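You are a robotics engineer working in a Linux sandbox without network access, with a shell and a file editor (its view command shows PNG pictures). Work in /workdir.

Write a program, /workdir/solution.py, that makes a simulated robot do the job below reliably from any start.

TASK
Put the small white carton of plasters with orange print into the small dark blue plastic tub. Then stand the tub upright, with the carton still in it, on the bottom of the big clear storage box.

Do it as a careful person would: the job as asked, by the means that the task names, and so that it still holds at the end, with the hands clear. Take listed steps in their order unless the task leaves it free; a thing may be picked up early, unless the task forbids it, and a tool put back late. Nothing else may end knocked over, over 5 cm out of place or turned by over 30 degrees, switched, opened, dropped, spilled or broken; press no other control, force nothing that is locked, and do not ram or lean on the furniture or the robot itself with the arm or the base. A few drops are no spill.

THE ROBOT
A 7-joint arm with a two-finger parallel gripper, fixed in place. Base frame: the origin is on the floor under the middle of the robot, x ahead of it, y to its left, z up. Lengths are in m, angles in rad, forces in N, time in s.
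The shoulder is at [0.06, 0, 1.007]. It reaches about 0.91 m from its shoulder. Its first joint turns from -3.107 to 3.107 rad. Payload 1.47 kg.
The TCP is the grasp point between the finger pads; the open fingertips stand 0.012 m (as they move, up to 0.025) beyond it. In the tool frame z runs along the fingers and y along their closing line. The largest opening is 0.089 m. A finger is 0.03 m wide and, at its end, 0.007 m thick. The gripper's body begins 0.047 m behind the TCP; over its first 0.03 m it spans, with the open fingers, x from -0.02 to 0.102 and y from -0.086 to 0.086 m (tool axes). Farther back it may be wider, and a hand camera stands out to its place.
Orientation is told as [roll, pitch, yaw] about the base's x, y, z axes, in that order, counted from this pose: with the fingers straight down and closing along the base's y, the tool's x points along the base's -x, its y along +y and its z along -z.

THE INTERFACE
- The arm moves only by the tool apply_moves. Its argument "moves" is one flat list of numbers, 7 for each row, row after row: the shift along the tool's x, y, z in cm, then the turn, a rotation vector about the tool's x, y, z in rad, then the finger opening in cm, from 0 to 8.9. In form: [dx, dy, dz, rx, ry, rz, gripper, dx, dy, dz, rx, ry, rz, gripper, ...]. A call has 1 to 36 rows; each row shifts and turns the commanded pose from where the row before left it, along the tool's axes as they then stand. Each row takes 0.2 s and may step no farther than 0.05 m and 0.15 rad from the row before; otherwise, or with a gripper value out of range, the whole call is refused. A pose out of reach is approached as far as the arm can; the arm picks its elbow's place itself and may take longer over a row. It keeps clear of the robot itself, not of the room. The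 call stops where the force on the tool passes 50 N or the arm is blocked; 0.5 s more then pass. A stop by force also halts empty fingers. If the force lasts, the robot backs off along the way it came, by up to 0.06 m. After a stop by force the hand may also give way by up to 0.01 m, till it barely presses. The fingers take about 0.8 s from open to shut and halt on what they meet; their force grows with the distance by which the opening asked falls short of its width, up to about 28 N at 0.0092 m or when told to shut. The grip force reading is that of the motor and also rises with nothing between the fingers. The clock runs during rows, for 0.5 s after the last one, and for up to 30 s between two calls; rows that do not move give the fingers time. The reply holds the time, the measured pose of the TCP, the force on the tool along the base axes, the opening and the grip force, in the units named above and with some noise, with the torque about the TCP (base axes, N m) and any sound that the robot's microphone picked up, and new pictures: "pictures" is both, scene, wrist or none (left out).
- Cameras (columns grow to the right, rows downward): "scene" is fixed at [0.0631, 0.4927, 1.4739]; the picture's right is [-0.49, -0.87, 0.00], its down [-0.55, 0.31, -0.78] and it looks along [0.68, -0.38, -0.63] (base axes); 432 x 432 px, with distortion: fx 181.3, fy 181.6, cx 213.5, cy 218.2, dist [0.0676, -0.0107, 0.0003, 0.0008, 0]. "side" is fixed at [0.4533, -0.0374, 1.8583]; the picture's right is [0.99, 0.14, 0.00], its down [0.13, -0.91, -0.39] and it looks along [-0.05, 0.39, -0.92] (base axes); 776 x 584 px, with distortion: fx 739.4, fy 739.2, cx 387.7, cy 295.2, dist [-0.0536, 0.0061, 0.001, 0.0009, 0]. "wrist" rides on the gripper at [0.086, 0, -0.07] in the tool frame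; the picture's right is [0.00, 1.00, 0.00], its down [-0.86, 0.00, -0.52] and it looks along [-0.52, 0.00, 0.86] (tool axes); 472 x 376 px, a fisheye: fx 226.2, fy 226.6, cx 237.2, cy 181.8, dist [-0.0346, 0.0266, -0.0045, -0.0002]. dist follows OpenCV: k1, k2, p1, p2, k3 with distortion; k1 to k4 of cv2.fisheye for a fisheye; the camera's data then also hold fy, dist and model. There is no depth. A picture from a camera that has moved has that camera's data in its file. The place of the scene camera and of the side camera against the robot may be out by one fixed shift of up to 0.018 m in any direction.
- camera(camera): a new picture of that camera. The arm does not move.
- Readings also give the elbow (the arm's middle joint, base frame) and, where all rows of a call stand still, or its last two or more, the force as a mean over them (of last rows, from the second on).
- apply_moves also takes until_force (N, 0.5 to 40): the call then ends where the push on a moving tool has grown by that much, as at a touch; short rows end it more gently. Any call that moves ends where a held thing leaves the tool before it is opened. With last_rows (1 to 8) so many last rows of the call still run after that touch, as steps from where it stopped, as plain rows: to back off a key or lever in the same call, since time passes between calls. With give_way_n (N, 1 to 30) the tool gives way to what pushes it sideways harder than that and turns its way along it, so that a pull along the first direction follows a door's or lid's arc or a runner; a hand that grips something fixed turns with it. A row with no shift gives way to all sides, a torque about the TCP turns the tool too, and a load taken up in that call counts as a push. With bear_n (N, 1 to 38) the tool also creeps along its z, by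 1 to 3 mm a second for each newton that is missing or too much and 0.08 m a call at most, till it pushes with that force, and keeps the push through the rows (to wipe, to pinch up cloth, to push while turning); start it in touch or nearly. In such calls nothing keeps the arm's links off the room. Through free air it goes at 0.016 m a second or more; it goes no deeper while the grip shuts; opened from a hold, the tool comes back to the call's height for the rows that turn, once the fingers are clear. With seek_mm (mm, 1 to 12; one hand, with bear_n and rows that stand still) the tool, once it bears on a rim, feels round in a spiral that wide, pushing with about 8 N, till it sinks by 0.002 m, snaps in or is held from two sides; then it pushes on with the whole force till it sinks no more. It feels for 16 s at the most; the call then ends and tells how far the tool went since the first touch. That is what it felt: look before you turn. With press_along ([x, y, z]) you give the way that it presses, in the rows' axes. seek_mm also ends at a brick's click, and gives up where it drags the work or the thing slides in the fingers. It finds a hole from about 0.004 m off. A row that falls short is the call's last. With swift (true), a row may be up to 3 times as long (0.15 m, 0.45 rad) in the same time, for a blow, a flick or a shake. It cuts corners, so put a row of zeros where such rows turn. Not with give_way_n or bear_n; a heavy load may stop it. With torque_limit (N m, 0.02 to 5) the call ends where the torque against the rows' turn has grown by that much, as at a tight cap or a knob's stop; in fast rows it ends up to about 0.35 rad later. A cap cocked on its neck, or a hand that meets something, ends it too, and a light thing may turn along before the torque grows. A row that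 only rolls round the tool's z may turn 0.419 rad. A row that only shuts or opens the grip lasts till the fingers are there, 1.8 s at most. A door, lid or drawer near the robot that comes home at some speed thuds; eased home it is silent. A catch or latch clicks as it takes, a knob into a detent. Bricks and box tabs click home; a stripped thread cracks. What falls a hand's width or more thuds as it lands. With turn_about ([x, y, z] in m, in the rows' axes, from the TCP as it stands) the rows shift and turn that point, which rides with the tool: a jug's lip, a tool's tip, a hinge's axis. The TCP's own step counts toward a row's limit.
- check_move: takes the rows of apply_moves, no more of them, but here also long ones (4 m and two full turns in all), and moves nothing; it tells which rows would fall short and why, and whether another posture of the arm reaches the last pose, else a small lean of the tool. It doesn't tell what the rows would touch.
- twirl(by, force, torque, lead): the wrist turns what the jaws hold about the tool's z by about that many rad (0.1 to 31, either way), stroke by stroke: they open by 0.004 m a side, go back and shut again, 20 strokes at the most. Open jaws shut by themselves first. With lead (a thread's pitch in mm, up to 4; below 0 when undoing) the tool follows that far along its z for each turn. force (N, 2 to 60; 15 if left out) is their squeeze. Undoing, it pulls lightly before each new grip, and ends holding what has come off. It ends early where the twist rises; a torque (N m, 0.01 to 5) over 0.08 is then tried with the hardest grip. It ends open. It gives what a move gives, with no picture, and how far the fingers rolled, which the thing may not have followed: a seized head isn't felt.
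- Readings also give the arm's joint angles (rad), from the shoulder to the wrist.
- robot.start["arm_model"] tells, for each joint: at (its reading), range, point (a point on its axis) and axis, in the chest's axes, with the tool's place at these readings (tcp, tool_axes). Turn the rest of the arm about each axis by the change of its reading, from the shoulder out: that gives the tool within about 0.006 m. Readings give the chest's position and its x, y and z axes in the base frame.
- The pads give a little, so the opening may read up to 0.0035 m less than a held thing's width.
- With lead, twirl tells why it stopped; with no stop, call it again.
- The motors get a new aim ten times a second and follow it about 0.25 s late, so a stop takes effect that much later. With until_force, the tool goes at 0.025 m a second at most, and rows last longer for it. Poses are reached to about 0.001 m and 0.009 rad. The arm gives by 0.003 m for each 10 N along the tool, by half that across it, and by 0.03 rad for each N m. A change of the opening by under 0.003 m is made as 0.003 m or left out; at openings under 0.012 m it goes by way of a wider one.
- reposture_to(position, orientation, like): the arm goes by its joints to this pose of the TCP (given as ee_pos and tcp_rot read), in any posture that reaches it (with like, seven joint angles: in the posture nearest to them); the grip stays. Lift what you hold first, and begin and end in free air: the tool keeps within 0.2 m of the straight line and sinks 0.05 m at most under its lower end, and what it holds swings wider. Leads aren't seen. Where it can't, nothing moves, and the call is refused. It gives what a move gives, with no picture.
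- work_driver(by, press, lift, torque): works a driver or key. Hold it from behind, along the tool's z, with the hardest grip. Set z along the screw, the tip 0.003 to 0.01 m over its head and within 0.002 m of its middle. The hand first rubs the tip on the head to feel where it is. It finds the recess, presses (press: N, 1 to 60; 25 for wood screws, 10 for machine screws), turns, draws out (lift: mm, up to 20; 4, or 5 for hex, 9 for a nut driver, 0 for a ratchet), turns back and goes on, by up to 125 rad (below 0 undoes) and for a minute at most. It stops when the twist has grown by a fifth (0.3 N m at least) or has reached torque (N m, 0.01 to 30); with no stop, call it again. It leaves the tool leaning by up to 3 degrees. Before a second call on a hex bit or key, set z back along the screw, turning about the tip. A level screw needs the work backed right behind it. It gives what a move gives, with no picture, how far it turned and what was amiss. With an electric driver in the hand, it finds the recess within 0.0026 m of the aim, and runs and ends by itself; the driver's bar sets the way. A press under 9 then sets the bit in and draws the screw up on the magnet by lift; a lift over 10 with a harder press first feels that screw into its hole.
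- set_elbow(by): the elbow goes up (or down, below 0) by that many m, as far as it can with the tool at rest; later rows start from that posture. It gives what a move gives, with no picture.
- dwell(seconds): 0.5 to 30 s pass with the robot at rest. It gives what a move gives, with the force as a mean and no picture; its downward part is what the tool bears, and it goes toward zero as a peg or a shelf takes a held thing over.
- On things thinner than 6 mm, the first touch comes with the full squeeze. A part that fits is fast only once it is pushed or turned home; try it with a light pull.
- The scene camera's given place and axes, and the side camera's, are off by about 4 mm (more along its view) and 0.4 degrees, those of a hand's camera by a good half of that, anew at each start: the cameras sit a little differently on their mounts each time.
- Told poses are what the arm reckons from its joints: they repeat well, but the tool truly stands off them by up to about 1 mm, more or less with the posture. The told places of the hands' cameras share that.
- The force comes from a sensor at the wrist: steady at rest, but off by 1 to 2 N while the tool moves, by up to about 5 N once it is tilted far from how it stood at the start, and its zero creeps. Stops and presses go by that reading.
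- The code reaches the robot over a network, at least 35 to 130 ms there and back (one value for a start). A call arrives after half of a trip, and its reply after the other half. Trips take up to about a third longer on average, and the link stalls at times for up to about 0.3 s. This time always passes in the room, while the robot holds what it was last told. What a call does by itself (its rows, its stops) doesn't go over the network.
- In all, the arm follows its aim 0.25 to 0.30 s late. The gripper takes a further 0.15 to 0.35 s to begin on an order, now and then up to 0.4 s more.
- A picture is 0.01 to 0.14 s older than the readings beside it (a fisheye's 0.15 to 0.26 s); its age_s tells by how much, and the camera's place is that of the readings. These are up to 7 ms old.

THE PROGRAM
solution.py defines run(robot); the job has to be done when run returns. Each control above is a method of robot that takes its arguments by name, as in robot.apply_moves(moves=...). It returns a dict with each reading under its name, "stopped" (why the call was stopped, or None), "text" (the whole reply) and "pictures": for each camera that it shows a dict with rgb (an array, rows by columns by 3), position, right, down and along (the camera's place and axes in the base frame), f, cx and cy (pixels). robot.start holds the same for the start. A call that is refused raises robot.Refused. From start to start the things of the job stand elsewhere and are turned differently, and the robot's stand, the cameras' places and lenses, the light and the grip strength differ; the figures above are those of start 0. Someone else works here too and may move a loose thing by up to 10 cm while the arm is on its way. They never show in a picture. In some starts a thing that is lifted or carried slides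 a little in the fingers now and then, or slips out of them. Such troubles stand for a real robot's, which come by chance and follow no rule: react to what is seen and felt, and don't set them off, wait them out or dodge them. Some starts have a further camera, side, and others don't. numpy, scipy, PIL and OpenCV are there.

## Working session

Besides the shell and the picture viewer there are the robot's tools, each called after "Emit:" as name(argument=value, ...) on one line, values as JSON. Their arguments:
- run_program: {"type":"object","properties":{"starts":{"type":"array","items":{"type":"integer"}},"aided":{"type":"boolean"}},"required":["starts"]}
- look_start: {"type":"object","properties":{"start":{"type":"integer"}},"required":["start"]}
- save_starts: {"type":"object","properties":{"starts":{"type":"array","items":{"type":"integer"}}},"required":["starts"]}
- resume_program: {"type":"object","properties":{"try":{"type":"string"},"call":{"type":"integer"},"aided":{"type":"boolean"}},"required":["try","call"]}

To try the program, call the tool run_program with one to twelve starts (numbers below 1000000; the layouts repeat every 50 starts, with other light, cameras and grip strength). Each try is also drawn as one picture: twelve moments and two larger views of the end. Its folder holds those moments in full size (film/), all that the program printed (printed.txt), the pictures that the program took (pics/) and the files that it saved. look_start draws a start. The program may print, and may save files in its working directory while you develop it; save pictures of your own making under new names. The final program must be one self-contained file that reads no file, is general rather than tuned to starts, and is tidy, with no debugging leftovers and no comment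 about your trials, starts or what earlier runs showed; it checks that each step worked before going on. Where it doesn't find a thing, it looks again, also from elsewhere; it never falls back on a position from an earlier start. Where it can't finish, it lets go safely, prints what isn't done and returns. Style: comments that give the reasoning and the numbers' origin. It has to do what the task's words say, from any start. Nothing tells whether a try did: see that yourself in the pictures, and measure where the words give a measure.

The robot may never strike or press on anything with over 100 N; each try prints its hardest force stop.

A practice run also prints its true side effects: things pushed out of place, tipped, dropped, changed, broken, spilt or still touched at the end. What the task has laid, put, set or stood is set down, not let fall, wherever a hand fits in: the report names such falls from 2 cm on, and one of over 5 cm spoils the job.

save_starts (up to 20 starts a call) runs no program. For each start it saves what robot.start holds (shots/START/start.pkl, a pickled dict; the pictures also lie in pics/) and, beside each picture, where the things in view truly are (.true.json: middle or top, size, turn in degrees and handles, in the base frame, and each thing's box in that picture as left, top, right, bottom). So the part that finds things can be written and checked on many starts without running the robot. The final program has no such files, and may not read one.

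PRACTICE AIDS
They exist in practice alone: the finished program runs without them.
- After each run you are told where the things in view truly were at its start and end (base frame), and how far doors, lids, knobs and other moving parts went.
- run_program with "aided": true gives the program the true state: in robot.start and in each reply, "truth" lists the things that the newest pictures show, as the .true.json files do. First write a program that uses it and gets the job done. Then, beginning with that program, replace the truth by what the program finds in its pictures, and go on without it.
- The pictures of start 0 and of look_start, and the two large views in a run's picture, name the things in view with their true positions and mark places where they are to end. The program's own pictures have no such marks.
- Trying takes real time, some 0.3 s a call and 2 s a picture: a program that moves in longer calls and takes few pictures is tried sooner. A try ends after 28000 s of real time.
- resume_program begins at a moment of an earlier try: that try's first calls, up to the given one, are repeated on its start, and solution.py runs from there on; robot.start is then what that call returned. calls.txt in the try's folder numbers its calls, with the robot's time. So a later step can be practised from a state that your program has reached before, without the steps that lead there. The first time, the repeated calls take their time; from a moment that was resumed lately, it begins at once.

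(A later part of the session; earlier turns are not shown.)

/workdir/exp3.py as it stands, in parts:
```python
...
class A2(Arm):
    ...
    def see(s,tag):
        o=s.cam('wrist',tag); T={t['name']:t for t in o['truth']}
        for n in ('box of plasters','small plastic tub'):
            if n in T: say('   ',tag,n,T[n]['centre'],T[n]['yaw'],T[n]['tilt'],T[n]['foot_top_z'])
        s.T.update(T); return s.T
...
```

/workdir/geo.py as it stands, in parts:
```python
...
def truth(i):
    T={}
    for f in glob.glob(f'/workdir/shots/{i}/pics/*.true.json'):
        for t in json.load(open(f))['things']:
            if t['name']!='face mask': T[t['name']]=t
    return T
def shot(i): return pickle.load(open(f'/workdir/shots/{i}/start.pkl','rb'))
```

```bash
cd /workdir; sed 's/joint angles/J/; s/ee_pos/p/; s/tcp_rot/r/; s/ft_force/F/; s/moment/M/; s/grasp_force/gf/; s/time_s/t/; s/small plastic tub/tub/; s/box of plasters/carton/' runs/005_start1/log.txt | cut -c1-330 | grep -v -e "^    \(pre\|over\|held \|lifted \|entry\).* tub" | sed 's/ | J: [^|]*//'
```

```text
start [('carton', [0.328, 0.272, 0.812], -175.0), ('tub', [0.49, 0.282, 0.805], -4.0)]
    over carton [0.328, 0.272, 0.812] -175.0 0 [0.76, 0.865]
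toward [0.312  0.2115 1.05  ] STOP: None t: 5.9 | p: [0.3112, 0.2112, 1.0501] | r: [-0.005, -0.3, 0.082] | F: [0.2, -0.1, 0.4] | M: [0.01, 0.05, 0.01] | width: 0.0501 | gf: 0.0
pre [0.3014 0.2597 0.9094] STOP: None t: 8.2 | p: [0.3011, 0.2596, 0.9093] | r: [0.0, -0.298, 0.091] | F: [0.4, -0.1, 0.2] | M: [0.02, 0.07, 0.01] | width: 0.0501 | gf: 0.2
    pre carton [0.328, 0.272, 0.812] -175.0 0 [0.76, 0.865]
pre [0.3014 0.2597 0.9094] STOP: None t: 9.1 | p: [0.3024, 0.2602, 0.9096] | r: [0.002, -0.298, 0.091] | F: [0.1, 0.1, 0.2] | M: [-0.02, 0.03, 0.0] | width: 0.0501 | gf: 0.1
    pre carton [0.328, 0.272, 0.812] -175.0 0 [0.76, 0.865]
down [0.322  0.2715 0.8425] STOP: None t: 12.8 | p: [0.3221, 0.271, 0.843] | r: [-0.002, -0.305, 0.082] | F: [0.1, 0.3, 0.4] | M: [-0.05, 0.04, -0.01] | width: 0.0501 | gf: 0.2
grip 1.5 t: 14.2 | p: [0.3221, 0.271, 0.8431] | r: [-0.002, -0.305, 0.082] | F: [0.0, 0.2, 0.6] | mean force: [0.04, 0.12, 0.53] | M: [-0.04, 0.02, -0.01] | width: 0.0252 | gf: 21.1
    held carton [0.328, 0.272, 0.813] -175.0 0 [0.76, 0.865]
    held tub [0.49, 0.282, 0.805] -4.0 0 [0.76, 0.851]
lift [0.312  0.247  0.9475] STOP: None t: 16.8 | p: [0.3124, 0.2467, 0.9473] | r: [0.002, -0.297, 0.091] | F: [0.2, 0.4, -0.2] | M: [-0.05, 0.04, -0.02] | width: 0.0252 | gf: 21.3
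    lifted carton [0.318, 0.248, 0.917] -175.0 1 [0.864, 0.97]
    lifted tub [0.49, 0.282, 0.805] -4.0 0 [0.76, 0.851]
carry [0.5176 0.247  0.9475] STOP: None t: 20.8 | p: [0.518, 0.2473, 0.947] | r: [-0.003, -0.306, 0.047] | F: [0.1, -0.2, -0.2] | M: [0.02, 0.03, 0.02] | width: 0.0252 | gf: 20.4
    entry carton [0.524, 0.248, 0.917] -177.0 0 [0.864, 0.969]
lower [0.5237 0.2626 0.8605] STOP: None t: 25.1 | p: [0.5231, 0.2621, 0.8605] | r: [-0.002, -0.297, 0.056] | F: [0.1, 0.1, -0.1] | M: [-0.02, 0.02, 0.0] | width: 0.0252 | gf: 20.9
touch [0.5237 0.2626 0.8385] STOP: stopped in row 9: the force on the tool changed by as much as was asked; the commanded pose now lies on the row's line, as far along as the tool got t: 27.6 | p: [0.5234, 0.2627, 0.8465] | r: [0.007, -0.298, 0.044] | F: [-0.1, -0.1, 0.4] | M: [-0.01, -0.05, 0.0] | width: 0.0252 | gf: 20.9
    down carton [0.529, 0.264, 0.816] -177.0 1 [0.763, 0.869]
    down tub [0.49, 0.282, 0.805] -4.0 0 [0.76, 0.851]
grip 3.8 t: 29.1 | p: [0.5234, 0.2628, 0.8465] | r: [0.007, -0.298, 0.044] | F: [-0.1, -0.1, 0.3] | mean force: [-0.08, -0.1, 0.36] | M: [0.02, 0.0, 0.01] | width: 0.0384 | gf: 0.1
    free carton [0.529, 0.264, 0.815] -177.0 0 [0.763, 0.868]
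    free tub [0.49, 0.282, 0.805] -4.0 0 [0.76, 0.851]
up [0.4876 0.207  0.9475] STOP: None t: 31.2 | p: [0.4878, 0.207, 0.9469] | r: [-0.002, -0.299, 0.056] | F: [0.2, 0.2, 0.4] | M: [-0.02, 0.05, -0.01] | width: 0.0384 | gf: 0.1
    put carton [0.529, 0.264, 0.815] -177.0 0 [0.763, 0.868]
    put tub [0.49, 0.282, 0.805] -4.0 0 [0.76, 0.851]
pre2 [0.4606 0.2195 0.9008] STOP: None t: 32.8 | p: [0.4613, 0.2199, 0.902] | r: [0.087, -0.005, -0.077] | F: [0.3, 0.2, 0.2] | M: [-0.03, 0.04, 0.0] | width: 0.0345 | gf: 0.0
    pre2 carton [0.529, 0.264, 0.815] -177.0 0 [0.763, 0.868]
down2 [0.4609 0.2249 0.841 ] STOP: None t: 36.1 | p: [0.4604, 0.2249, 0.8403] | r: [0.087, 0.004, -0.067] | F: [-0.1, 0.2, 0.4] | M: [-0.03, -0.02, 0.0] | width: 0.0345 | gf: 0.0
grip 0 t: 37.6 | p: [0.4604, 0.225, 0.8403] | r: [0.091, 0.003, -0.066] | F: [0.1, -0.1, 0.1] | mean force: [0.1, 0.09, 0.21] | M: [-0.03, -0.04, -0.04] | width: 0.0029 | gf: 20.2
    held2 carton [0.529, 0.269, 0.815] -176.0 0 [0.763, 0.868]
    held2 tub [0.49, 0.285, 0.805] -4.0 0 [0.76, 0.851]
lift2 [0.4609 0.1749 0.961 ] STOP: None t: 40.4 | p: [0.4603, 0.1743, 0.9607] | r: [0.089, 0.005, -0.067] | F: [0.1, 0.0, -1.5] | M: [-0.09, 0.07, 0.0] | width: 0.0029 | gf: 19.5
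    lifted2 carton [0.529, 0.219, 0.936] -176.0 0 [0.883, 0.988]
    lifted2 tub [0.49, 0.234, 0.926] -4.0 0 [0.88, 0.971]
raise [0.4609 0.1749 1.115 ] STOP: None t: 43.2 | p: [0.4603, 0.1749, 1.1152] | r: [0.094, -0.005, -0.075] | F: [0.1, 0.0, -1.2] | M: [-0.09, 0.07, 0.0] | width: 0.0029 | gf: 19.0
    raised carton [0.529, 0.218, 1.092] -176.0 1 [1.039, 1.144]
    raised tub [0.49, 0.235, 1.081] -4.0 1 [1.035, 1.128]
over [0.477 0.404 1.115] STOP: None t: 46.7 | p: [0.476, 0.404, 1.1144] | r: [0.091, -0.005, -0.066] | F: [0.1, 0.1, -1.1] | M: [-0.1, 0.07, 0.0] | width: 0.0029 | gf: 19.0
    overbox carton [0.544, 0.448, 1.09] -176.0 0 [1.037, 1.142]
in [0.477 0.444 0.86 ] STOP: None t: 50.9 | p: [0.476, 0.4429, 0.8589] | r: [0.086, 0.007, -0.07] | F: [0.3, 0.5, -1.0] | M: [-0.17, 0.11, 0.01] | width: 0.0029 | gf: 19.2
touch2 [0.477 0.444 0.83 ] STOP: stopped in row 10: the force on the tool changed by as much as was asked; the commanded pose now lies on the row's line, as far along as the tool got t: 53.5 | p: [0.4769, 0.444, 0.8445] | r: [0.089, 0.004, -0.068] | F: [0.1, 0.1, 0.2] | M: [-0.06, 0.08, 0.03] | width: 0.0029 | gf: 19.6
    down2 carton [0.545, 0.488, 0.819] -176.0 0 [0.767, 0.872]
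    down2 tub [0.506, 0.504, 0.809] -4.0 0 [0.764, 0.855]
grip 2.0 t: 54.9 | p: [0.4769, 0.444, 0.8445] | r: [0.089, 0.004, -0.068] | F: [0.0, 0.2, 0.0] | mean force: [0.14, 0.24, 0.05] | M: [-0.04, 0.0, 0.0] | width: 0.02 | gf: 0.0
out [0.477 0.444 1.08 ] STOP: None t: 58.2 | p: [0.4758, 0.4435, 1.0801] | r: [0.089, -0.005, -0.07] | F: [0.2, 0.3, 0.0] | M: [-0.04, 0.02, 0.0] | width: 0.02 | gf: 0.1
    end carton [0.545, 0.488, 0.819] -176.0 0 [0.767, 0.872]
    end tub [0.506, 0.504, 0.809] -4.0 0 [0.764, 0.855]
```

View /workdir/runs/005_start1/film.png

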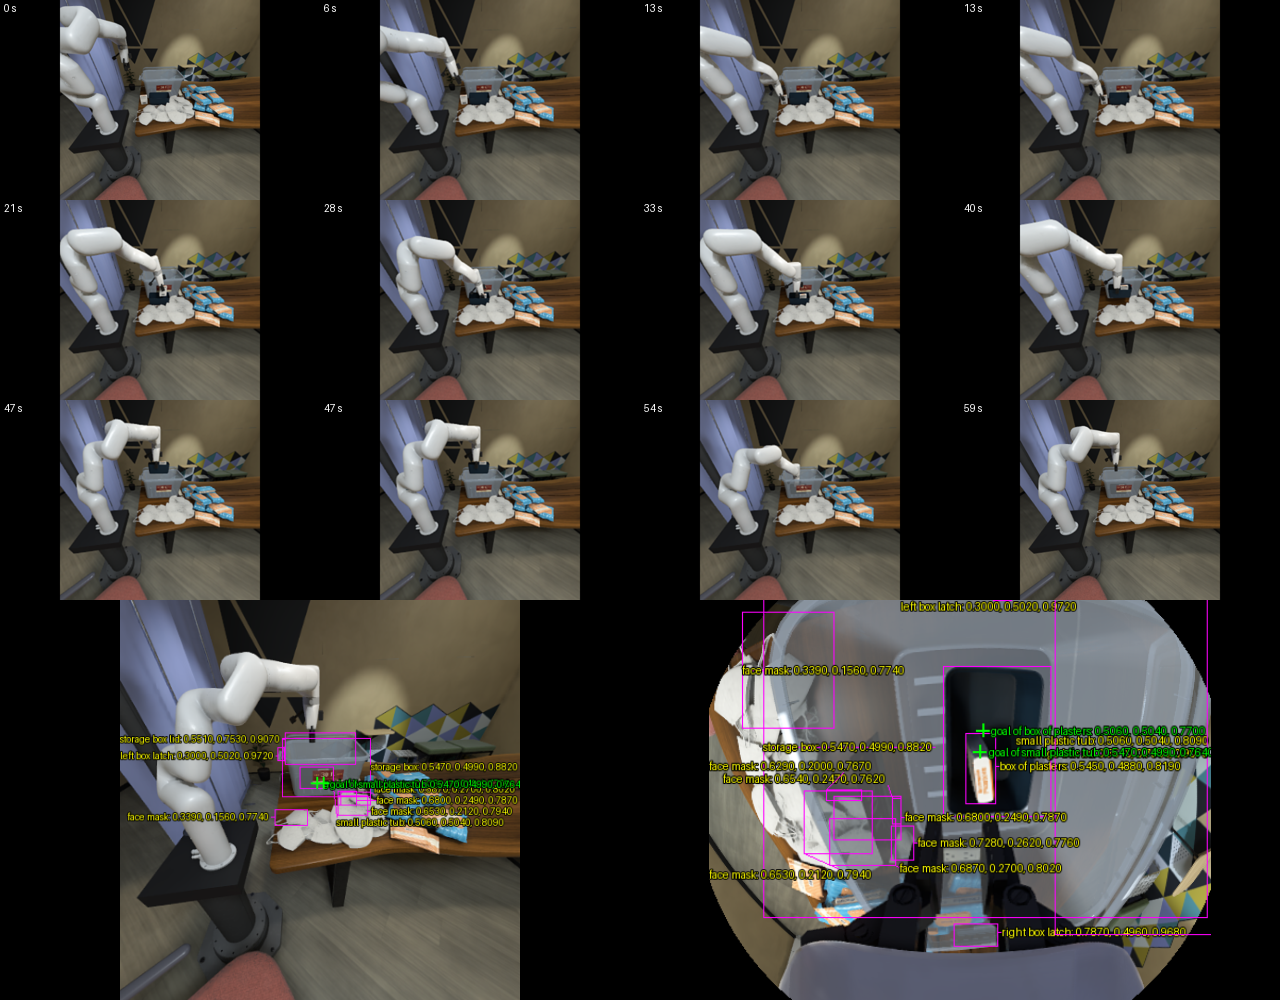

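Emit:
run_program(starts=[3,4,5,6,7,8,9,12], aided=true)

```text
start 3: the program ran to its end; ended at 54 s after 38 calls; force stops 0; side effects: none; picture: runs/006_start3/film.png
truly, at the start (base frame, m): box of plasters middle [0.362, 0.211, 0.812], turned -9.0 degrees; small plastic tub middle [0.54, 0.232, 0.805], turned -4.0 degrees; storage box top [0.597, 0.449, 0.764], turned -1.0 degrees; left box latch middle [0.35, 0.452, 0.972], turned to 150.1 degrees (shut 0.0, open 150.0); storage box middle [0.597, 0.449, 0.882], turned -1.0 degrees; face mask middle [0.389, 0.106, 0.774], its own corners [[0.314, 0.105, 0.761], [0.429, 0.18, 0.772], [0.458, 0.041, 0.788], [0.324, 0.08, 0.764]], 100% lying open
truly, at the end (base frame, m): box of plasters middle [0.594, 0.434, 0.819], turned 4.0 degrees; small plastic tub middle [0.554, 0.453, 0.809], turned -3.0 degrees; storage box top [0.597, 0.449, 0.764], turned -1.0 degrees; left box latch middle [0.35, 0.452, 0.972], turned to 150.1 degrees (shut 0.0, open 150.0); storage box middle [0.597, 0.449, 0.882], turned -1.0 degrees; right box latch middle [0.837, 0.446, 0.968], turned to 176.0 degrees (shut 0.0, open 150.0); storage box lid middle [0.601, 0.703, 0.907], turned -1.0 degrees; face mask middle [0.73, 0.199, 0.787], its own corners [[0.787, 0.152, 0.78], [0.725, 0.283, 0.804], [0.643, 0.167, 0.787], [0.78, 0.143, 0.782]], 100% lying open; face mask middle [0.704, 0.197, 0.762], its own corners [[0.649, 0.143, 0.761], [0.671, 0.279, 0.765], [0.798, 0.19, 0.762], [0.68, 0.122, 0.761]], 100% lying open; face mask middle [0.737, 0.22, 0.802], its own corners [[0.666, 0.251, 0.8], [0.747, 0.135, 0.811], [0.826, 0.253, 0.789], [0.69, 0.276, 0.803]], 100% lying open; power strip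 switch middle [0.818, 0.346, 0.787], turned to -12.0 degrees (shut -12.0, open 12.0); face mask middle [0.778, 0.212, 0.776], its own corners [[0.788, 0.142, 0.781], [0.693, 0.232, 0.788], [0.836, 0.284, 0.761], [0.811, 0.143, 0.779]], 100% lying open; face mask middle [0.679, 0.15, 0.767], its own corners [[0.633, 0.088, 0.767], [0.768, 0.138, 0.765], [0.649, 0.238, 0.766], [0.615, 0.102, 0.77]], 100% lying open; face mask middle [0.792, 0.219, 0.768], its own corners [[0.864, 0.204, 0.761], [0.768, 0.301, 0.766], [0.712, 0.17, 0.781], [0.851, 0.171, 0.765]], 100% lying open; face mask middle [0.703, 0.162, 0.794], its own corners [[0.702, 0.235, 0.799], [0.619, 0.138, 0.797], [0.768, 0.093, 0.793], [0.724, 0.235, 0.796]], 100% lying open; power strip middle [0.823, 0.406, 0.773], turned -5.0 degrees
truly, parts that move: left box latch turns from 0 (shut) to 150 (open) degrees: 150.1 at the start, 150.1 to 150.1 on the way, 150.1 at the end; right box latch turns from 0 (shut) to 150 (open) degrees: 176 at the start, 176 to 176 on the way, 176 at the end; power strip switch turns from -12 (shut) to 12 (open) degrees: -12 at the start, -12 to -12 on the way, -12 at the end

start 4: the program ran to its end; ended at 56 s after 38 calls; force stops 0; side effects: none; picture: runs/006_start4/film.png
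truly, at the start (base frame, m): box of plasters middle [0.309, 0.226, 0.812], turned -150.0 degrees; small plastic tub middle [0.49, 0.232, 0.805], turned -4.0 degrees; storage box top [0.547, 0.449, 0.764], turned -1.0 degrees; face mask middle [0.339, 0.106, 0.774], its own corners [[0.264, 0.105, 0.761], [0.379, 0.18, 0.772], [0.408, 0.041, 0.788], [0.274, 0.08, 0.764]], 100% lying open; face mask middle [0.421, 0.12, 0.772], its own corners [[0.485, 0.16, 0.762], [0.352, 0.172, 0.761], [0.404, 0.026, 0.772], [0.491, 0.142, 0.782]], 100% lying open; left box latch middle [0.3, 0.452, 0.972], turned to 150.1 degrees (shut 0.0, open 150.0); face mask middle [0.408, 0.015, 0.775], its own corners [[0.347, -0.019, 0.771], [0.484, -0.027, 0.768], [0.43, 0.105, 0.786], [0.331, 0.013, 0.772]], 100% lying open; face mask middle [0.377, -0.007, 0.782], its own corners [[0.46, -0.016, 0.782], [0.353, -0.091, 0.779], [0.308, 0.058, 0.779], [0.443, 0.027, 0.785]], 100% lying open; face mask middle [0.448, 0.093, 0.763], its own corners [[0.451, 0.169, 0.761], [0.531, 0.064, 0.761], [0.38, 0.026, 0.766], [0.422, 0.166, 0.761]], 100% lying open; face mask middle [0.477, 0.077, 0.771], its own corners [[0.404, 0.068, 0.767], [0.52, 0.152, 0.779], [0.543, 0.011, 0.766], [0.41, 0.044, 0.767]], 100% lying open; face mask middle [0.306, 0.003, 0.761], its own corners [[0.243, -0.021, 0.751], [0.362, -0.065, 0.765], [0.341, 0.089, 0.764], [0.237, 0.009, 0.734]], 100% lying open; face mask middle [0.507, 0.071, 0.765], its own corners [[0.486, -0.001, 0.764], [0.59, 0.089, 0.765], [0.463, 0.155, 0.762], [0.461, 0.013, 0.766]], 100% lying open; face mask middle [0.495, 0.021, 0.78], its own corners [[0.488, 0.089, 0.778], [0.569, -0.023, 0.778], [0.427, -0.043, 0.774], [0.468, 0.09, 0.782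]], 100% lying open; face mask middle [0.615, 0.07, 0.796], its own corners [[0.693, 0.043, 0.794], [0.574, -0.004, 0.781], [0.56, 0.149, 0.807], [0.685, 0.078, 0.797]], 100% lying open; face mask middle [0.529, 0.024, 0.776], its own corners [[0.463, 0.058, 0.786], [0.516, -0.061, 0.761], [0.62, 0.051, 0.786], [0.473, 0.079, 0.782]], 100% lying open; face mask middle [0.636, 0.113, 0.776], its own corners [[0.69, 0.166, 0.779], [0.554, 0.133, 0.777], [0.64, 0.018, 0.767], [0.698, 0.141, 0.781]], 100% lying open
truly, at the end (base frame, m): box of plasters middle [0.547, 0.434, 0.819], turned -177.0 degrees; small plastic tub middle [0.507, 0.452, 0.809], turned -4.0 degrees; storage box top [0.547, 0.449, 0.764], turned -1.0 degrees; left box latch middle [0.3, 0.452, 0.972], turned to 150.1 degrees (shut 0.0, open 150.0); storage box middle [0.547, 0.449, 0.882], turned -1.0 degrees; right box latch middle [0.787, 0.446, 0.968], turned to 176.0 degrees (shut 0.0, open 150.0); storage box lid middle [0.551, 0.703, 0.907], turned -1.0 degrees; face mask middle [0.68, 0.199, 0.787], its own corners [[0.737, 0.152, 0.78], [0.675, 0.283, 0.804], [0.593, 0.167, 0.787], [0.73, 0.143, 0.782]], 100% lying open; face mask middle [0.654, 0.197, 0.762], its own corners [[0.599, 0.143, 0.761], [0.621, 0.279, 0.765], [0.748, 0.19, 0.762], [0.63, 0.122, 0.761]], 100% lying open; face mask middle [0.687, 0.22, 0.802], its own corners [[0.616, 0.251, 0.8], [0.697, 0.135, 0.811], [0.776, 0.253, 0.789], [0.64, 0.276, 0.803]], 100% lying open; power strip switch middle [0.768, 0.346, 0.787], turned to -12.0 degrees (shut -12.0, open 12.0); face mask middle [0.728, 0.212, 0.776], its own corners [[0.738, 0.142, 0.781], [0.643, 0.232, 0.788], [0.786, 0.284, 0.761], [0.761, 0.143, 0.779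]], 100% lying open; face mask middle [0.629, 0.15, 0.767], its own corners [[0.583, 0.088, 0.767], [0.718, 0.138, 0.765], [0.599, 0.238, 0.766], [0.565, 0.102, 0.77]], 100% lying open; face mask middle [0.742, 0.219, 0.768], its own corners [[0.814, 0.204, 0.761], [0.718, 0.301, 0.766], [0.662, 0.17, 0.781], [0.801, 0.171, 0.765]], 100% lying open; face mask middle [0.653, 0.162, 0.794], its own corners [[0.652, 0.235, 0.799], [0.569, 0.138, 0.797], [0.718, 0.093, 0.793], [0.674, 0.235, 0.796]], 100% lying open; power strip middle [0.773, 0.406, 0.773], turned -5.0 degrees
truly, parts that move: left box latch turns from 0 (shut) to 150 (open) degrees: 150.1 at the start, 150.1 to 150.1 on the way, 150.1 at the end; right box latch turns from 0 (shut) to 150 (open) degrees: 176 at the start, 176 to 176 on the way, 176 at the end; power strip switch turns from -12 (shut) to 12 (open) degrees: -12 at the start, -12 to -12 on the way, -12 at the end

start 5: the program ran to its end; ended at 55 s after 38 calls; force stops 0; side effects: none; picture: runs/006_start5/film.png
truly, at the start (base frame, m): box of plasters middle [0.31, 0.281, 0.812], turned -177.0 degrees; small plastic tub middle [0.49, 0.282, 0.805], turned -4.0 degrees; storage box top [0.547, 0.499, 0.764], turned -1.0 degrees; left box latch middle [0.3, 0.502, 0.972], turned to 150.1 degrees (shut 0.0, open 150.0); storage box middle [0.547, 0.499, 0.882], turned -1.0 degrees; face mask middle [0.339, 0.156, 0.774], its own corners [[0.264, 0.155, 0.761], [0.379, 0.23, 0.772], [0.408, 0.091, 0.788], [0.274, 0.13, 0.764]], 100% lying open; face mask middle [0.421, 0.17, 0.772], its own corners [[0.485, 0.21, 0.762], [0.352, 0.222, 0.761], [0.404, 0.076, 0.772], [0.491, 0.192, 0.782]], 100%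 lying open; face mask middle [0.477, 0.127, 0.771], its own corners [[0.404, 0.118, 0.767], [0.52, 0.202, 0.779], [0.543, 0.061, 0.766], [0.41, 0.094, 0.767]], 100% lying open; face mask middle [0.507, 0.121, 0.765], its own corners [[0.486, 0.049, 0.764], [0.59, 0.139, 0.765], [0.463, 0.205, 0.762], [0.461, 0.063, 0.766]], 100% lying open; face mask middle [0.68, 0.249, 0.787], its own corners [[0.737, 0.202, 0.78], [0.675, 0.333, 0.804], [0.593, 0.217, 0.787], [0.73, 0.193, 0.782]], 100% lying open; face mask middle [0.448, 0.143, 0.763], its own corners [[0.451, 0.219, 0.761], [0.531, 0.114, 0.761], [0.38, 0.076, 0.766], [0.422, 0.216, 0.761]], 100% lying open; face mask middle [0.408, 0.065, 0.775], its own corners [[0.347, 0.031, 0.771], [0.484, 0.023, 0.768], [0.43, 0.155, 0.786], [0.331, 0.063, 0.772]], 100% lying open; face mask middle [0.615, 0.12, 0.796], its own corners [[0.693, 0.093, 0.794], [0.574, 0.046, 0.781], [0.56, 0.199, 0.807], [0.685, 0.128, 0.797]], 100% lying open; face mask middle [0.653, 0.212, 0.794], its own corners [[0.652, 0.285, 0.799], [0.569, 0.188, 0.797], [0.718, 0.143, 0.793], [0.674, 0.285, 0.796]], 100% lying open; right box latch middle [0.787, 0.496, 0.968], turned to 176.0 degrees (shut 0.0, open 150.0); face mask middle [0.654, 0.247, 0.762], its own corners [[0.599, 0.193, 0.761], [0.621, 0.329, 0.765], [0.748, 0.24, 0.762], [0.63, 0.172, 0.761]], 100% lying open
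truly, at the end (base frame, m): box of plasters middle [0.546, 0.484, 0.819], turned -177.0 degrees; small plastic tub middle [0.506, 0.502, 0.809], turned -4.0 degrees; storage box top [0.547, 0.499, 0.764], turned -1.0 degrees; left box latch middle [0.3, 0.502, 0.972], turned to 150.1 degrees (shut 0.0, open 150.0); storage box middle [0.547, 0.499, 0.882], turned -1.0 degrees; right box latch middle [0.787, 0.496, 0.968], turned to 176.0 degrees (shut 0.0, open 150.0); storage box lid middle [0.551, 0.753, 0.907], turned -1.0 degrees; face mask middle [0.68, 0.249, 0.787], its own corners [[0.737, 0.202, 0.78], [0.675, 0.333, 0.804], [0.593, 0.217, 0.787], [0.73, 0.193, 0.782]], 100% lying open; face mask middle [0.654, 0.247, 0.762], its own corners [[0.599, 0.193, 0.761], [0.621, 0.329, 0.765], [0.748, 0.24, 0.762], [0.63, 0.172, 0.761]], 100% lying open; face mask middle [0.687, 0.27, 0.802], its own corners [[0.616, 0.301, 0.8], [0.697, 0.185, 0.811], [0.776, 0.303, 0.789], [0.64, 0.326, 0.803]], 100% lying open; power strip switch middle [0.768, 0.396, 0.787], turned to -12.0 degrees (shut -12.0, open 12.0); face mask middle [0.728, 0.262, 0.776], its own corners [[0.738, 0.192, 0.781], [0.643, 0.282, 0.788], [0.786, 0.334, 0.761], [0.761, 0.193, 0.779]], 100% lying open; face mask middle [0.629, 0.2, 0.767], its own corners [[0.583, 0.138, 0.767], [0.718, 0.188, 0.765], [0.599, 0.288, 0.766], [0.565, 0.152, 0.77]], 100% lying open; face mask middle [0.742, 0.269, 0.768], its own corners [[0.814, 0.254, 0.761], [0.718, 0.351, 0.766], [0.662, 0.22, 0.781], [0.801, 0.221, 0.765]], 100% lying open; face mask middle [0.653, 0.212, 0.794], its own corners [[0.652, 0.285, 0.799], [0.569, 0.188, 0.797], [0.718, 0.143, 0.793], [0.674, 0.285, 0.796]], 100% lying open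; power strip middle [0.773, 0.456, 0.773], turned -5.0 degrees
truly, parts that move: left box latch turns from 0 (shut) to 150 (open) degrees: 150.1 at the start, 150.1 to 150.1 on the way, 150.1 at the end; right box latch turns from 0 (shut) to 150 (open) degrees: 176 at the start, 176 to 176 on the way, 176 at the end; power strip switch turns from -12 (shut) to 12 (open) degrees: -12 at the start, -12 to -12 on the way, -12 at the end
solution.py:47: RuntimeWarning: divide by zero encountered in scalar divide
  q+=dq*min(1,0.3/np.abs(dq).max())

start 6: the program ran to its end; ended at 55 s after 38 calls; force stops 0; side effects: none; picture: runs/006_start6/film.png
truly, at the start (base frame, m): box of plasters middle [0.262, 0.286, 0.812], turned 4.0 degrees; small plastic tub middle [0.44, 0.282, 0.805], turned -4.0 degrees; storage box top [0.497, 0.499, 0.764], turned -1.0 degrees; left box latch middle [0.25, 0.502, 0.972], turned to 150.1 degrees (shut 0.0, open 150.0); storage box middle [0.497, 0.499, 0.882], turned -1.0 degrees
truly, at the end (base frame, m): box of plasters middle [0.495, 0.485, 0.819], turned 3.0 degrees; small plastic tub middle [0.455, 0.503, 0.809], turned -4.0 degrees; storage box top [0.497, 0.499, 0.764], turned -1.0 degrees; left box latch middle [0.25, 0.502, 0.972], turned to 150.1 degrees (shut 0.0, open 150.0); storage box middle [0.497, 0.499, 0.882], turned -1.0 degrees; right box latch middle [0.737, 0.496, 0.968], turned to 176.0 degrees (shut 0.0, open 150.0); storage box lid middle [0.501, 0.753, 0.907], turned -1.0 degrees; face mask middle [0.63, 0.249, 0.787], its own corners [[0.687, 0.202, 0.78], [0.625, 0.333, 0.804], [0.543, 0.217, 0.787], [0.68, 0.193, 0.782]], 100% lying open; face mask middle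 [0.604, 0.247, 0.762], its own corners [[0.549, 0.193, 0.761], [0.571, 0.329, 0.765], [0.698, 0.24, 0.762], [0.58, 0.172, 0.761]], 100% lying open; face mask middle [0.637, 0.27, 0.802], its own corners [[0.566, 0.301, 0.8], [0.647, 0.185, 0.811], [0.726, 0.303, 0.789], [0.59, 0.326, 0.803]], 100% lying open; power strip switch middle [0.718, 0.396, 0.787], turned to -12.0 degrees (shut -12.0, open 12.0); face mask middle [0.678, 0.262, 0.776], its own corners [[0.688, 0.192, 0.781], [0.593, 0.282, 0.788], [0.736, 0.334, 0.761], [0.711, 0.193, 0.779]], 100% lying open; face mask middle [0.579, 0.2, 0.767], its own corners [[0.533, 0.138, 0.767], [0.668, 0.188, 0.765], [0.549, 0.288, 0.766], [0.515, 0.152, 0.77]], 100% lying open; face mask middle [0.692, 0.269, 0.768], its own corners [[0.764, 0.254, 0.761], [0.668, 0.351, 0.766], [0.612, 0.22, 0.781], [0.751, 0.221, 0.765]], 100% lying open; face mask middle [0.603, 0.212, 0.794], its own corners [[0.602, 0.285, 0.799], [0.519, 0.188, 0.797], [0.668, 0.143, 0.793], [0.624, 0.285, 0.796]], 100% lying open; power strip middle [0.723, 0.456, 0.773], turned -5.0 degrees
truly, parts that move: left box latch turns from 0 (shut) to 150 (open) degrees: 150.1 at the start, 150.1 to 150.1 on the way, 150.1 at the end; right box latch turns from 0 (shut) to 150 (open) degrees: 176 at the start, 176 to 176 on the way, 176 at the end; power strip switch turns from -12 (shut) to 12 (open) degrees: -12 at the start, -12 to -12 on the way, -12 at the end
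solution.py:47: RuntimeWarning: divide by zero encountered in scalar divide
  q+=dq*min(1,0.3/np.abs(dq).max())

start 7: the program ran to its end; ended at 56 s after 38 calls; force stops 0; side effects: none; picture: runs/006_start7/film.png
truly, at the start (base frame, m): box of plasters middle [0.293, 0.232, 0.812], turned 177.0 degrees; small plastic tub middle [0.49, 0.232, 0.805], turned -4.0 degrees; storage box top [0.547, 0.449, 0.764], turned -1.0 degrees; left box latch middle [0.3, 0.452, 0.972], turned to 150.1 degrees (shut 0.0, open 150.0); storage box middle [0.547, 0.449, 0.882], turned -1.0 degrees; storage box lid middle [0.551, 0.703, 0.907], turned -1.0 degrees
truly, at the end (base frame, m): box of plasters middle [0.547, 0.434, 0.819], turned -177.0 degrees; small plastic tub middle [0.507, 0.453, 0.809], turned -4.0 degrees; storage box top [0.547, 0.449, 0.764], turned -1.0 degrees; left box latch middle [0.3, 0.452, 0.972], turned to 150.1 degrees (shut 0.0, open 150.0); storage box middle [0.547, 0.449, 0.882], turned -1.0 degrees; right box latch middle [0.787, 0.446, 0.968], turned to 176.0 degrees (shut 0.0, open 150.0); storage box lid middle [0.551, 0.703, 0.907], turned -1.0 degrees; face mask middle [0.68, 0.199, 0.787], its own corners [[0.737, 0.152, 0.78], [0.675, 0.283, 0.804], [0.593, 0.167, 0.787], [0.73, 0.143, 0.782]], 100% lying open; face mask middle [0.654, 0.197, 0.762], its own corners [[0.599, 0.143, 0.761], [0.621, 0.279, 0.765], [0.748, 0.19, 0.762], [0.63, 0.122, 0.761]], 100% lying open; face mask middle [0.687, 0.22, 0.802], its own corners [[0.616, 0.251, 0.8], [0.697, 0.135, 0.811], [0.776, 0.253, 0.789], [0.64, 0.276, 0.803]], 100% lying open; power strip switch middle [0.768, 0.346, 0.787], turned to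 -12.0 degrees (shut -12.0, open 12.0); face mask middle [0.728, 0.212, 0.776], its own corners [[0.738, 0.142, 0.781], [0.643, 0.232, 0.788], [0.786, 0.284, 0.761], [0.761, 0.143, 0.779]], 100% lying open; face mask middle [0.629, 0.15, 0.767], its own corners [[0.583, 0.088, 0.767], [0.718, 0.138, 0.765], [0.599, 0.238, 0.766], [0.565, 0.102, 0.77]], 100% lying open; face mask middle [0.742, 0.219, 0.768], its own corners [[0.814, 0.204, 0.761], [0.718, 0.301, 0.766], [0.662, 0.17, 0.781], [0.801, 0.171, 0.765]], 100% lying open; face mask middle [0.653, 0.162, 0.794], its own corners [[0.652, 0.235, 0.799], [0.569, 0.138, 0.797], [0.718, 0.093, 0.793], [0.674, 0.235, 0.796]], 100% lying open; power strip middle [0.773, 0.406, 0.773], turned -5.0 degrees
truly, parts that move: left box latch turns from 0 (shut) to 150 (open) degrees: 150.1 at the start, 150.1 to 150.1 on the way, 150.1 at the end; right box latch turns from 0 (shut) to 150 (open) degrees: 176 at the start, 176 to 176 on the way, 176 at the end; power strip switch turns from -12 (shut) to 12 (open) degrees: -12 at the start, -12 to -12 on the way, -12 at the end

start 8: the program ran to its end; ended at 59 s after 38 calls; force stops 0; side effects: none; picture: runs/006_start8/film.png
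truly, at the start (base frame, m): box of plasters middle [0.259, 0.21, 0.812], turned -11.0 degrees; small plastic tub middle [0.44, 0.232, 0.805], turned -4.0 degrees; storage box top [0.497, 0.449, 0.764], turned -1.0 degrees; left box latch middle [0.25, 0.452, 0.972], turned to 150.1 degrees (shut 0.0, open 150.0); storage box middle [0.497, 0.449, 0.882], turned -1.0 degrees; right box latch middle [0.737, 0.446, 0.968], turned to 176.0 degrees (shut 0.0, open 150.0); face mask middle [0.289, 0.106, 0.774], its own corners [[0.214, 0.105, 0.761], [0.329, 0.18, 0.772], [0.358, 0.041, 0.788], [0.224, 0.08, 0.764]], 100% lying open
truly, at the end (base frame, m): box of plasters middle [0.496, 0.433, 0.819], turned 3.0 degrees; small plastic tub middle [0.456, 0.452, 0.809], turned -4.0 degrees; storage box top [0.497, 0.449, 0.764], turned -1.0 degrees; left box latch middle [0.25, 0.452, 0.972], turned to 150.1 degrees (shut 0.0, open 150.0); storage box middle [0.497, 0.449, 0.882], turned -1.0 degrees; right box latch middle [0.737, 0.446, 0.968], turned to 176.0 degrees (shut 0.0, open 150.0); storage box lid middle [0.501, 0.703, 0.907], turned -1.0 degrees; face mask middle [0.63, 0.199, 0.787], its own corners [[0.687, 0.152, 0.78], [0.625, 0.283, 0.804], [0.543, 0.167, 0.787], [0.68, 0.143, 0.782]], 100% lying open; face mask middle [0.604, 0.197, 0.762], its own corners [[0.549, 0.143, 0.761], [0.571, 0.279, 0.765], [0.698, 0.19, 0.762], [0.58, 0.122, 0.761]], 100% lying open; face mask middle [0.637, 0.22, 0.802], its own corners [[0.566, 0.251, 0.8], [0.647, 0.135, 0.811], [0.726, 0.253, 0.789], [0.59, 0.276, 0.803]], 100% lying open; power strip switch middle [0.718, 0.346, 0.787], turned to -12.0 degrees (shut -12.0, open 12.0); face mask middle [0.678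, 0.212, 0.776], its own corners [[0.688, 0.142, 0.781], [0.593, 0.232, 0.788], [0.736, 0.284, 0.761], [0.711, 0.143, 0.779]], 100% lying open; face mask middle [0.579, 0.15, 0.767], its own corners [[0.533, 0.088, 0.767], [0.668, 0.138, 0.765], [0.549, 0.238, 0.766], [0.515, 0.102, 0.77]], 100% lying open; face mask middle [0.603, 0.162, 0.794], its own corners [[0.602, 0.235, 0.799], [0.519, 0.138, 0.797], [0.668, 0.093, 0.793], [0.624, 0.235, 0.796]], 100% lying open; face mask middle [0.692, 0.219, 0.768], its own corners [[0.764, 0.204, 0.761], [0.668, 0.301, 0.766], [0.612, 0.17, 0.781], [0.751, 0.171, 0.765]], 100% lying open; power strip middle [0.723, 0.406, 0.773], turned -5.0 degrees
truly, parts that move: left box latch turns from 0 (shut) to 150 (open) degrees: 150.1 at the start, 150.1 to 150.1 on the way, 150.1 at the end; right box latch turns from 0 (shut) to 150 (open) degrees: 176 at the start, 176 to 176 on the way, 176 at the end; power strip switch turns from -12 (shut) to 12 (open) degrees: -12 at the start, -12 to -12 on the way, -12 at the end

start 9: the program ran to its end; ended at 57 s after 38 calls; force stops 0; side effects: none; picture: runs/006_start9/film.png
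truly, at the start (base frame, m): box of plasters middle [0.327, 0.219, 0.812], turned -176.0 degrees; small plastic tub middle [0.49, 0.232, 0.805], turned -4.0 degrees; storage box top [0.547, 0.449, 0.764], turned -1.0 degrees; left box latch middle [0.3, 0.452, 0.972], turned to 150.1 degrees (shut 0.0, open 150.0); storage box middle [0.547, 0.449, 0.882], turned -1.0 degrees; face mask middle [0.339, 0.106, 0.774], its own corners [[0.264, 0.105, 0.761], [0.379, 0.18, 0.772], [0.408, 0.041, 0.788], [0.274, 0.08, 0.764]], 100% lying open; face mask middle [0.421, 0.12, 0.772], its own corners [[0.485, 0.16, 0.762], [0.352, 0.172, 0.761], [0.404, 0.026, 0.772], [0.491, 0.142, 0.782]], 100% lying open
truly, at the end (base frame, m): box of plasters middle [0.543, 0.436, 0.819], turned -177.0 degrees; small plastic tub middle [0.503, 0.454, 0.809], turned -3.0 degrees; storage box top [0.547, 0.449, 0.764], turned -1.0 degrees; left box latch middle [0.3, 0.452, 0.972], turned to 150.1 degrees (shut 0.0, open 150.0); storage box middle [0.547, 0.449, 0.882], turned -1.0 degrees; right box latch middle [0.787, 0.446, 0.968], turned to 176.0 degrees (shut 0.0, open 150.0); storage box lid middle [0.551, 0.703, 0.907], turned -1.0 degrees; face mask middle [0.68, 0.199, 0.787], its own corners [[0.737, 0.152, 0.78], [0.675, 0.283, 0.804], [0.593, 0.167, 0.787], [0.73, 0.143, 0.782]], 100% lying open; face mask middle [0.654, 0.197, 0.762], its own corners [[0.599, 0.143, 0.761], [0.621, 0.279, 0.765], [0.748, 0.19, 0.762], [0.63, 0.122, 0.761]], 100% lying open; face mask middle [0.687, 0.22, 0.802], its own corners [[0.616, 0.251, 0.8], [0.697, 0.135, 0.811], [0.776, 0.253, 0.789], [0.64, 0.276, 0.803]], 100% lying open; power strip switch middle [0.768, 0.346, 0.787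], turned to -12.0 degrees (shut -12.0, open 12.0); face mask middle [0.728, 0.212, 0.776], its own corners [[0.738, 0.142, 0.781], [0.643, 0.232, 0.788], [0.786, 0.284, 0.761], [0.761, 0.143, 0.779]], 100% lying open; face mask middle [0.629, 0.15, 0.767], its own corners [[0.583, 0.088, 0.767], [0.718, 0.138, 0.765], [0.599, 0.238, 0.766], [0.565, 0.102, 0.77]], 100% lying open; face mask middle [0.742, 0.219, 0.768], its own corners [[0.814, 0.204, 0.761], [0.718, 0.301, 0.766], [0.662, 0.17, 0.781], [0.801, 0.171, 0.765]], 100% lying open; face mask middle [0.653, 0.162, 0.794], its own corners [[0.652, 0.235, 0.799], [0.569, 0.138, 0.797], [0.718, 0.093, 0.793], [0.674, 0.235, 0.796]], 100% lying open; power strip middle [0.773, 0.406, 0.773], turned -5.0 degrees
truly, parts that move: left box latch turns from 0 (shut) to 150 (open) degrees: 150.1 at the start, 150.1 to 150.1 on the way, 150.1 at the end; right box latch turns from 0 (shut) to 150 (open) degrees: 176 at the start, 176 to 176 on the way, 176 at the end; power strip switch turns from -12 (shut) to 12 (open) degrees: -12 at the start, -12 to -12 on the way, -12 at the end

start 12: the program ran to its end; ended at 57 s after 38 calls; force stops 0; side effects: none; picture: runs/006_start12/film.png
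truly, at the start (base frame, m): box of plasters middle [0.312, 0.221, 0.812], turned -36.0 degrees; small plastic tub middle [0.49, 0.232, 0.805], turned -4.0 degrees; storage box top [0.547, 0.449, 0.764], turned -1.0 degrees; left box latch middle [0.3, 0.452, 0.972], turned to 150.1 degrees (shut 0.0, open 150.0); face mask middle [0.339, 0.106, 0.774], its own corners [[0.264, 0.105, 0.761], [0.379, 0.18, 0.772], [0.408, 0.041, 0.788], [0.274, 0.08, 0.764]], 100% lying open; face mask middle [0.421, 0.12, 0.772], its own corners [[0.485, 0.16, 0.762], [0.352, 0.172, 0.761], [0.404, 0.026, 0.772], [0.491, 0.142, 0.782]], 100% lying open; storage box middle [0.547, 0.449, 0.882], turned -1.0 degrees; face mask middle [0.477, 0.077, 0.771], its own corners [[0.404, 0.068, 0.767], [0.52, 0.152, 0.779], [0.543, 0.011, 0.766], [0.41, 0.044, 0.767]], 100% lying open; face mask middle [0.448, 0.093, 0.763], its own corners [[0.451, 0.169, 0.761], [0.531, 0.064, 0.761], [0.38, 0.026, 0.766], [0.422, 0.166, 0.761]], 100% lying open; face mask middle [0.408, 0.015, 0.775], its own corners [[0.347, -0.019, 0.771], [0.484, -0.027, 0.768], [0.43, 0.105, 0.786], [0.331, 0.013, 0.772]], 100% lying open; face mask middle [0.507, 0.071, 0.765], its own corners [[0.486, -0.001, 0.764], [0.59, 0.089, 0.765], [0.463, 0.155, 0.762], [0.461, 0.013, 0.766]], 100% lying open; face mask middle [0.377, -0.007, 0.782], its own corners [[0.46, -0.016, 0.782], [0.353, -0.091, 0.779], [0.308, 0.058, 0.779], [0.443, 0.027, 0.785]], 100% lying open; face mask middle [0.306, 0.003, 0.761], its own corners [[0.243, -0.021, 0.751], [0.362, -0.065, 0.765], [0.341, 0.089, 0.764], [0.237, 0.009, 0.734]], 100% lying open; face mask middle [0.615, 0.07, 0.796], its own corners [[0.693, 0.043, 0.794], [0.574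, -0.004, 0.781], [0.56, 0.149, 0.807], [0.685, 0.078, 0.797]], 100% lying open; face mask middle [0.495, 0.021, 0.78], its own corners [[0.488, 0.089, 0.778], [0.569, -0.023, 0.778], [0.427, -0.043, 0.774], [0.468, 0.09, 0.782]], 100% lying open; face mask middle [0.653, 0.162, 0.794], its own corners [[0.652, 0.235, 0.799], [0.569, 0.138, 0.797], [0.718, 0.093, 0.793], [0.674, 0.235, 0.796]], 100% lying open
truly, at the end (base frame, m): box of plasters middle [0.546, 0.434, 0.819], turned 3.0 degrees; small plastic tub middle [0.506, 0.453, 0.809], turned -4.0 degrees; storage box top [0.547, 0.449, 0.764], turned -1.0 degrees; left box latch middle [0.3, 0.452, 0.972], turned to 150.1 degrees (shut 0.0, open 150.0); storage box middle [0.547, 0.449, 0.882], turned -1.0 degrees; right box latch middle [0.787, 0.446, 0.968], turned to 176.0 degrees (shut 0.0, open 150.0); storage box lid middle [0.551, 0.703, 0.907], turned -1.0 degrees; face mask middle [0.68, 0.199, 0.787], its own corners [[0.737, 0.152, 0.78], [0.675, 0.283, 0.804], [0.593, 0.167, 0.787], [0.73, 0.143, 0.782]], 100% lying open; face mask middle [0.654, 0.197, 0.762], its own corners [[0.599, 0.143, 0.761], [0.621, 0.279, 0.765], [0.748, 0.19, 0.762], [0.63, 0.122, 0.761]], 100% lying open; face mask middle [0.687, 0.22, 0.802], its own corners [[0.616, 0.251, 0.8], [0.697, 0.135, 0.811], [0.776, 0.253, 0.789], [0.64, 0.276, 0.803]], 100% lying open; power strip switch middle [0.768, 0.346, 0.787], turned to -12.0 degrees (shut -12.0, open 12.0); face mask middle [0.728, 0.212, 0.776], its own corners [[0.738, 0.142, 0.781], [0.643, 0.232, 0.788], [0.786, 0.284, 0.761], [0.761, 0.143, 0.779]], 100% lying open; face mask middle [0.629, 0.15, 0.767], its own corners [[0.583, 0.088, 0.767], [0.718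, 0.138, 0.765], [0.599, 0.238, 0.766], [0.565, 0.102, 0.77]], 100% lying open; face mask middle [0.742, 0.219, 0.768], its own corners [[0.814, 0.204, 0.761], [0.718, 0.301, 0.766], [0.662, 0.17, 0.781], [0.801, 0.171, 0.765]], 100% lying open; face mask middle [0.653, 0.162, 0.794], its own corners [[0.652, 0.235, 0.799], [0.569, 0.138, 0.797], [0.718, 0.093, 0.793], [0.674, 0.235, 0.796]], 100% lying open; power strip middle [0.773, 0.406, 0.773], turned -5.0 degrees
truly, parts that move: left box latch turns from 0 (shut) to 150 (open) degrees: 150.1 at the start, 150.1 to 150.1 on the way, 150.1 at the end; right box latch turns from 0 (shut) to 150 (open) degrees: 176 at the start, 176 to 176 on the way, 176 at the end; power strip switch turns from -12 (shut) to 12 (open) degrees: -12 at the start, -12 to -12 on the way, -12 at the end
```

```bash
cd /workdir
python3 - <<'E'
import re,glob
for d in sorted(glob.glob('/workdir/runs/00[56]_*')):
    L=open(d+'/log.txt').read().split('\n'); print(d[-12:],L[0][24:52],end=' ')
    p=None
    for l in L:
        m=re.search(r'ee_pos: (\[.*?\])',l)
        if m: p=eval(m.group(1))
        if 'STOP: ' in l and 'STOP: None' not in l and not l.startswith('touch'): print('!!',l[:150])
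        m=re.match(r'\s+(\w+) (box of plasters|small plastic tub) (\[.*?\]) (\S+) (\d+)',l)
        if m:
            c=eval(m.group(3))
            if m.group(2)[0]=='b' and m.group(1) in('pre',): print(c[:2],end='')
            if m.group(2)[0]=='b' and m.group(1) in('held','lifted','entry','down') or m.group(2)[0]=='s' and m.group(1) in('held2','lifted2','raised','overbox','down2'): print(' %d/%s'%(1000*(p[2]-c[2]),m.group(5)),end='')
    print()
E
grep -h -o "joint angles: [^|]*| " runs/006_start8/log.txt | sed -n '1p;4p;7p;10p;15p;19p;22p'; grep -h -i -o "\(out of reach\|sound\|heard\).\{0,100\}" runs/00[56]*/log.txt | head
```

```text
s/005_start1 ', [0.328, 0.272, 0.812], -1 [0.328, 0.272][0.328, 0.272] 30/0 30/1 29/0 30/1 35/0 34/0 34/1 35/0 35/0
s/005_start2 ', [0.367, 0.217, 0.812], 17 [0.367, 0.217][0.367, 0.217] 29/0 29/0 30/0 29/0 35/0 34/0 35/0 34/0 35/0
/006_start12 ', [0.312, 0.221, 0.812], -3 [0.312, 0.221][0.312, 0.221] 29/0 30/0 32/1 32/0 35/0 35/0 35/0 34/0 35/0
s/006_start3 ', [0.362, 0.211, 0.812], -9 [0.362, 0.211][0.362, 0.211] 29/0 30/1 30/0 30/0 36/0 35/0 36/0 35/0 42/5
s/006_start4 ', [0.309, 0.226, 0.812], -1 [0.309, 0.226][0.309, 0.226] 30/0 29/0 29/0 30/0 36/0 35/0 34/0 34/0 34/0
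s/006_start5 ', [0.31, 0.281, 0.812], -17 [0.31, 0.281][0.31, 0.281] 28/0 29/0 29/0 28/0 35/0 34/1 35/0 34/0 35/0
s/006_start6 ', [0.262, 0.286, 0.812], 4. [0.262, 0.286][0.262, 0.286] 29/0 29/0 30/0 29/0 35/0 35/1 37/2 36/2 37/2
s/006_start7 ', [0.293, 0.232, 0.812], 17 [0.293, 0.232][0.293, 0.232] 29/0 29/0 29/1 30/0 34/0 35/0 34/0 35/0 35/0
s/006_start8 ', [0.259, 0.21, 0.812], -11 [0.259, 0.21][0.259, 0.21] 30/0 30/0 29/0 29/0 34/0 35/0 35/0 34/0 35/0
s/006_start9 ', [0.327, 0.219, 0.812], -1 [0.327, 0.219][0.327, 0.219] 28/0 29/0 29/0 29/0 35/0 35/0 39/3 41/5 41/5
joint angles: [0.747, 0.047, -0.255, 2.471, -0.311, 0.372, -2.424] | 
```

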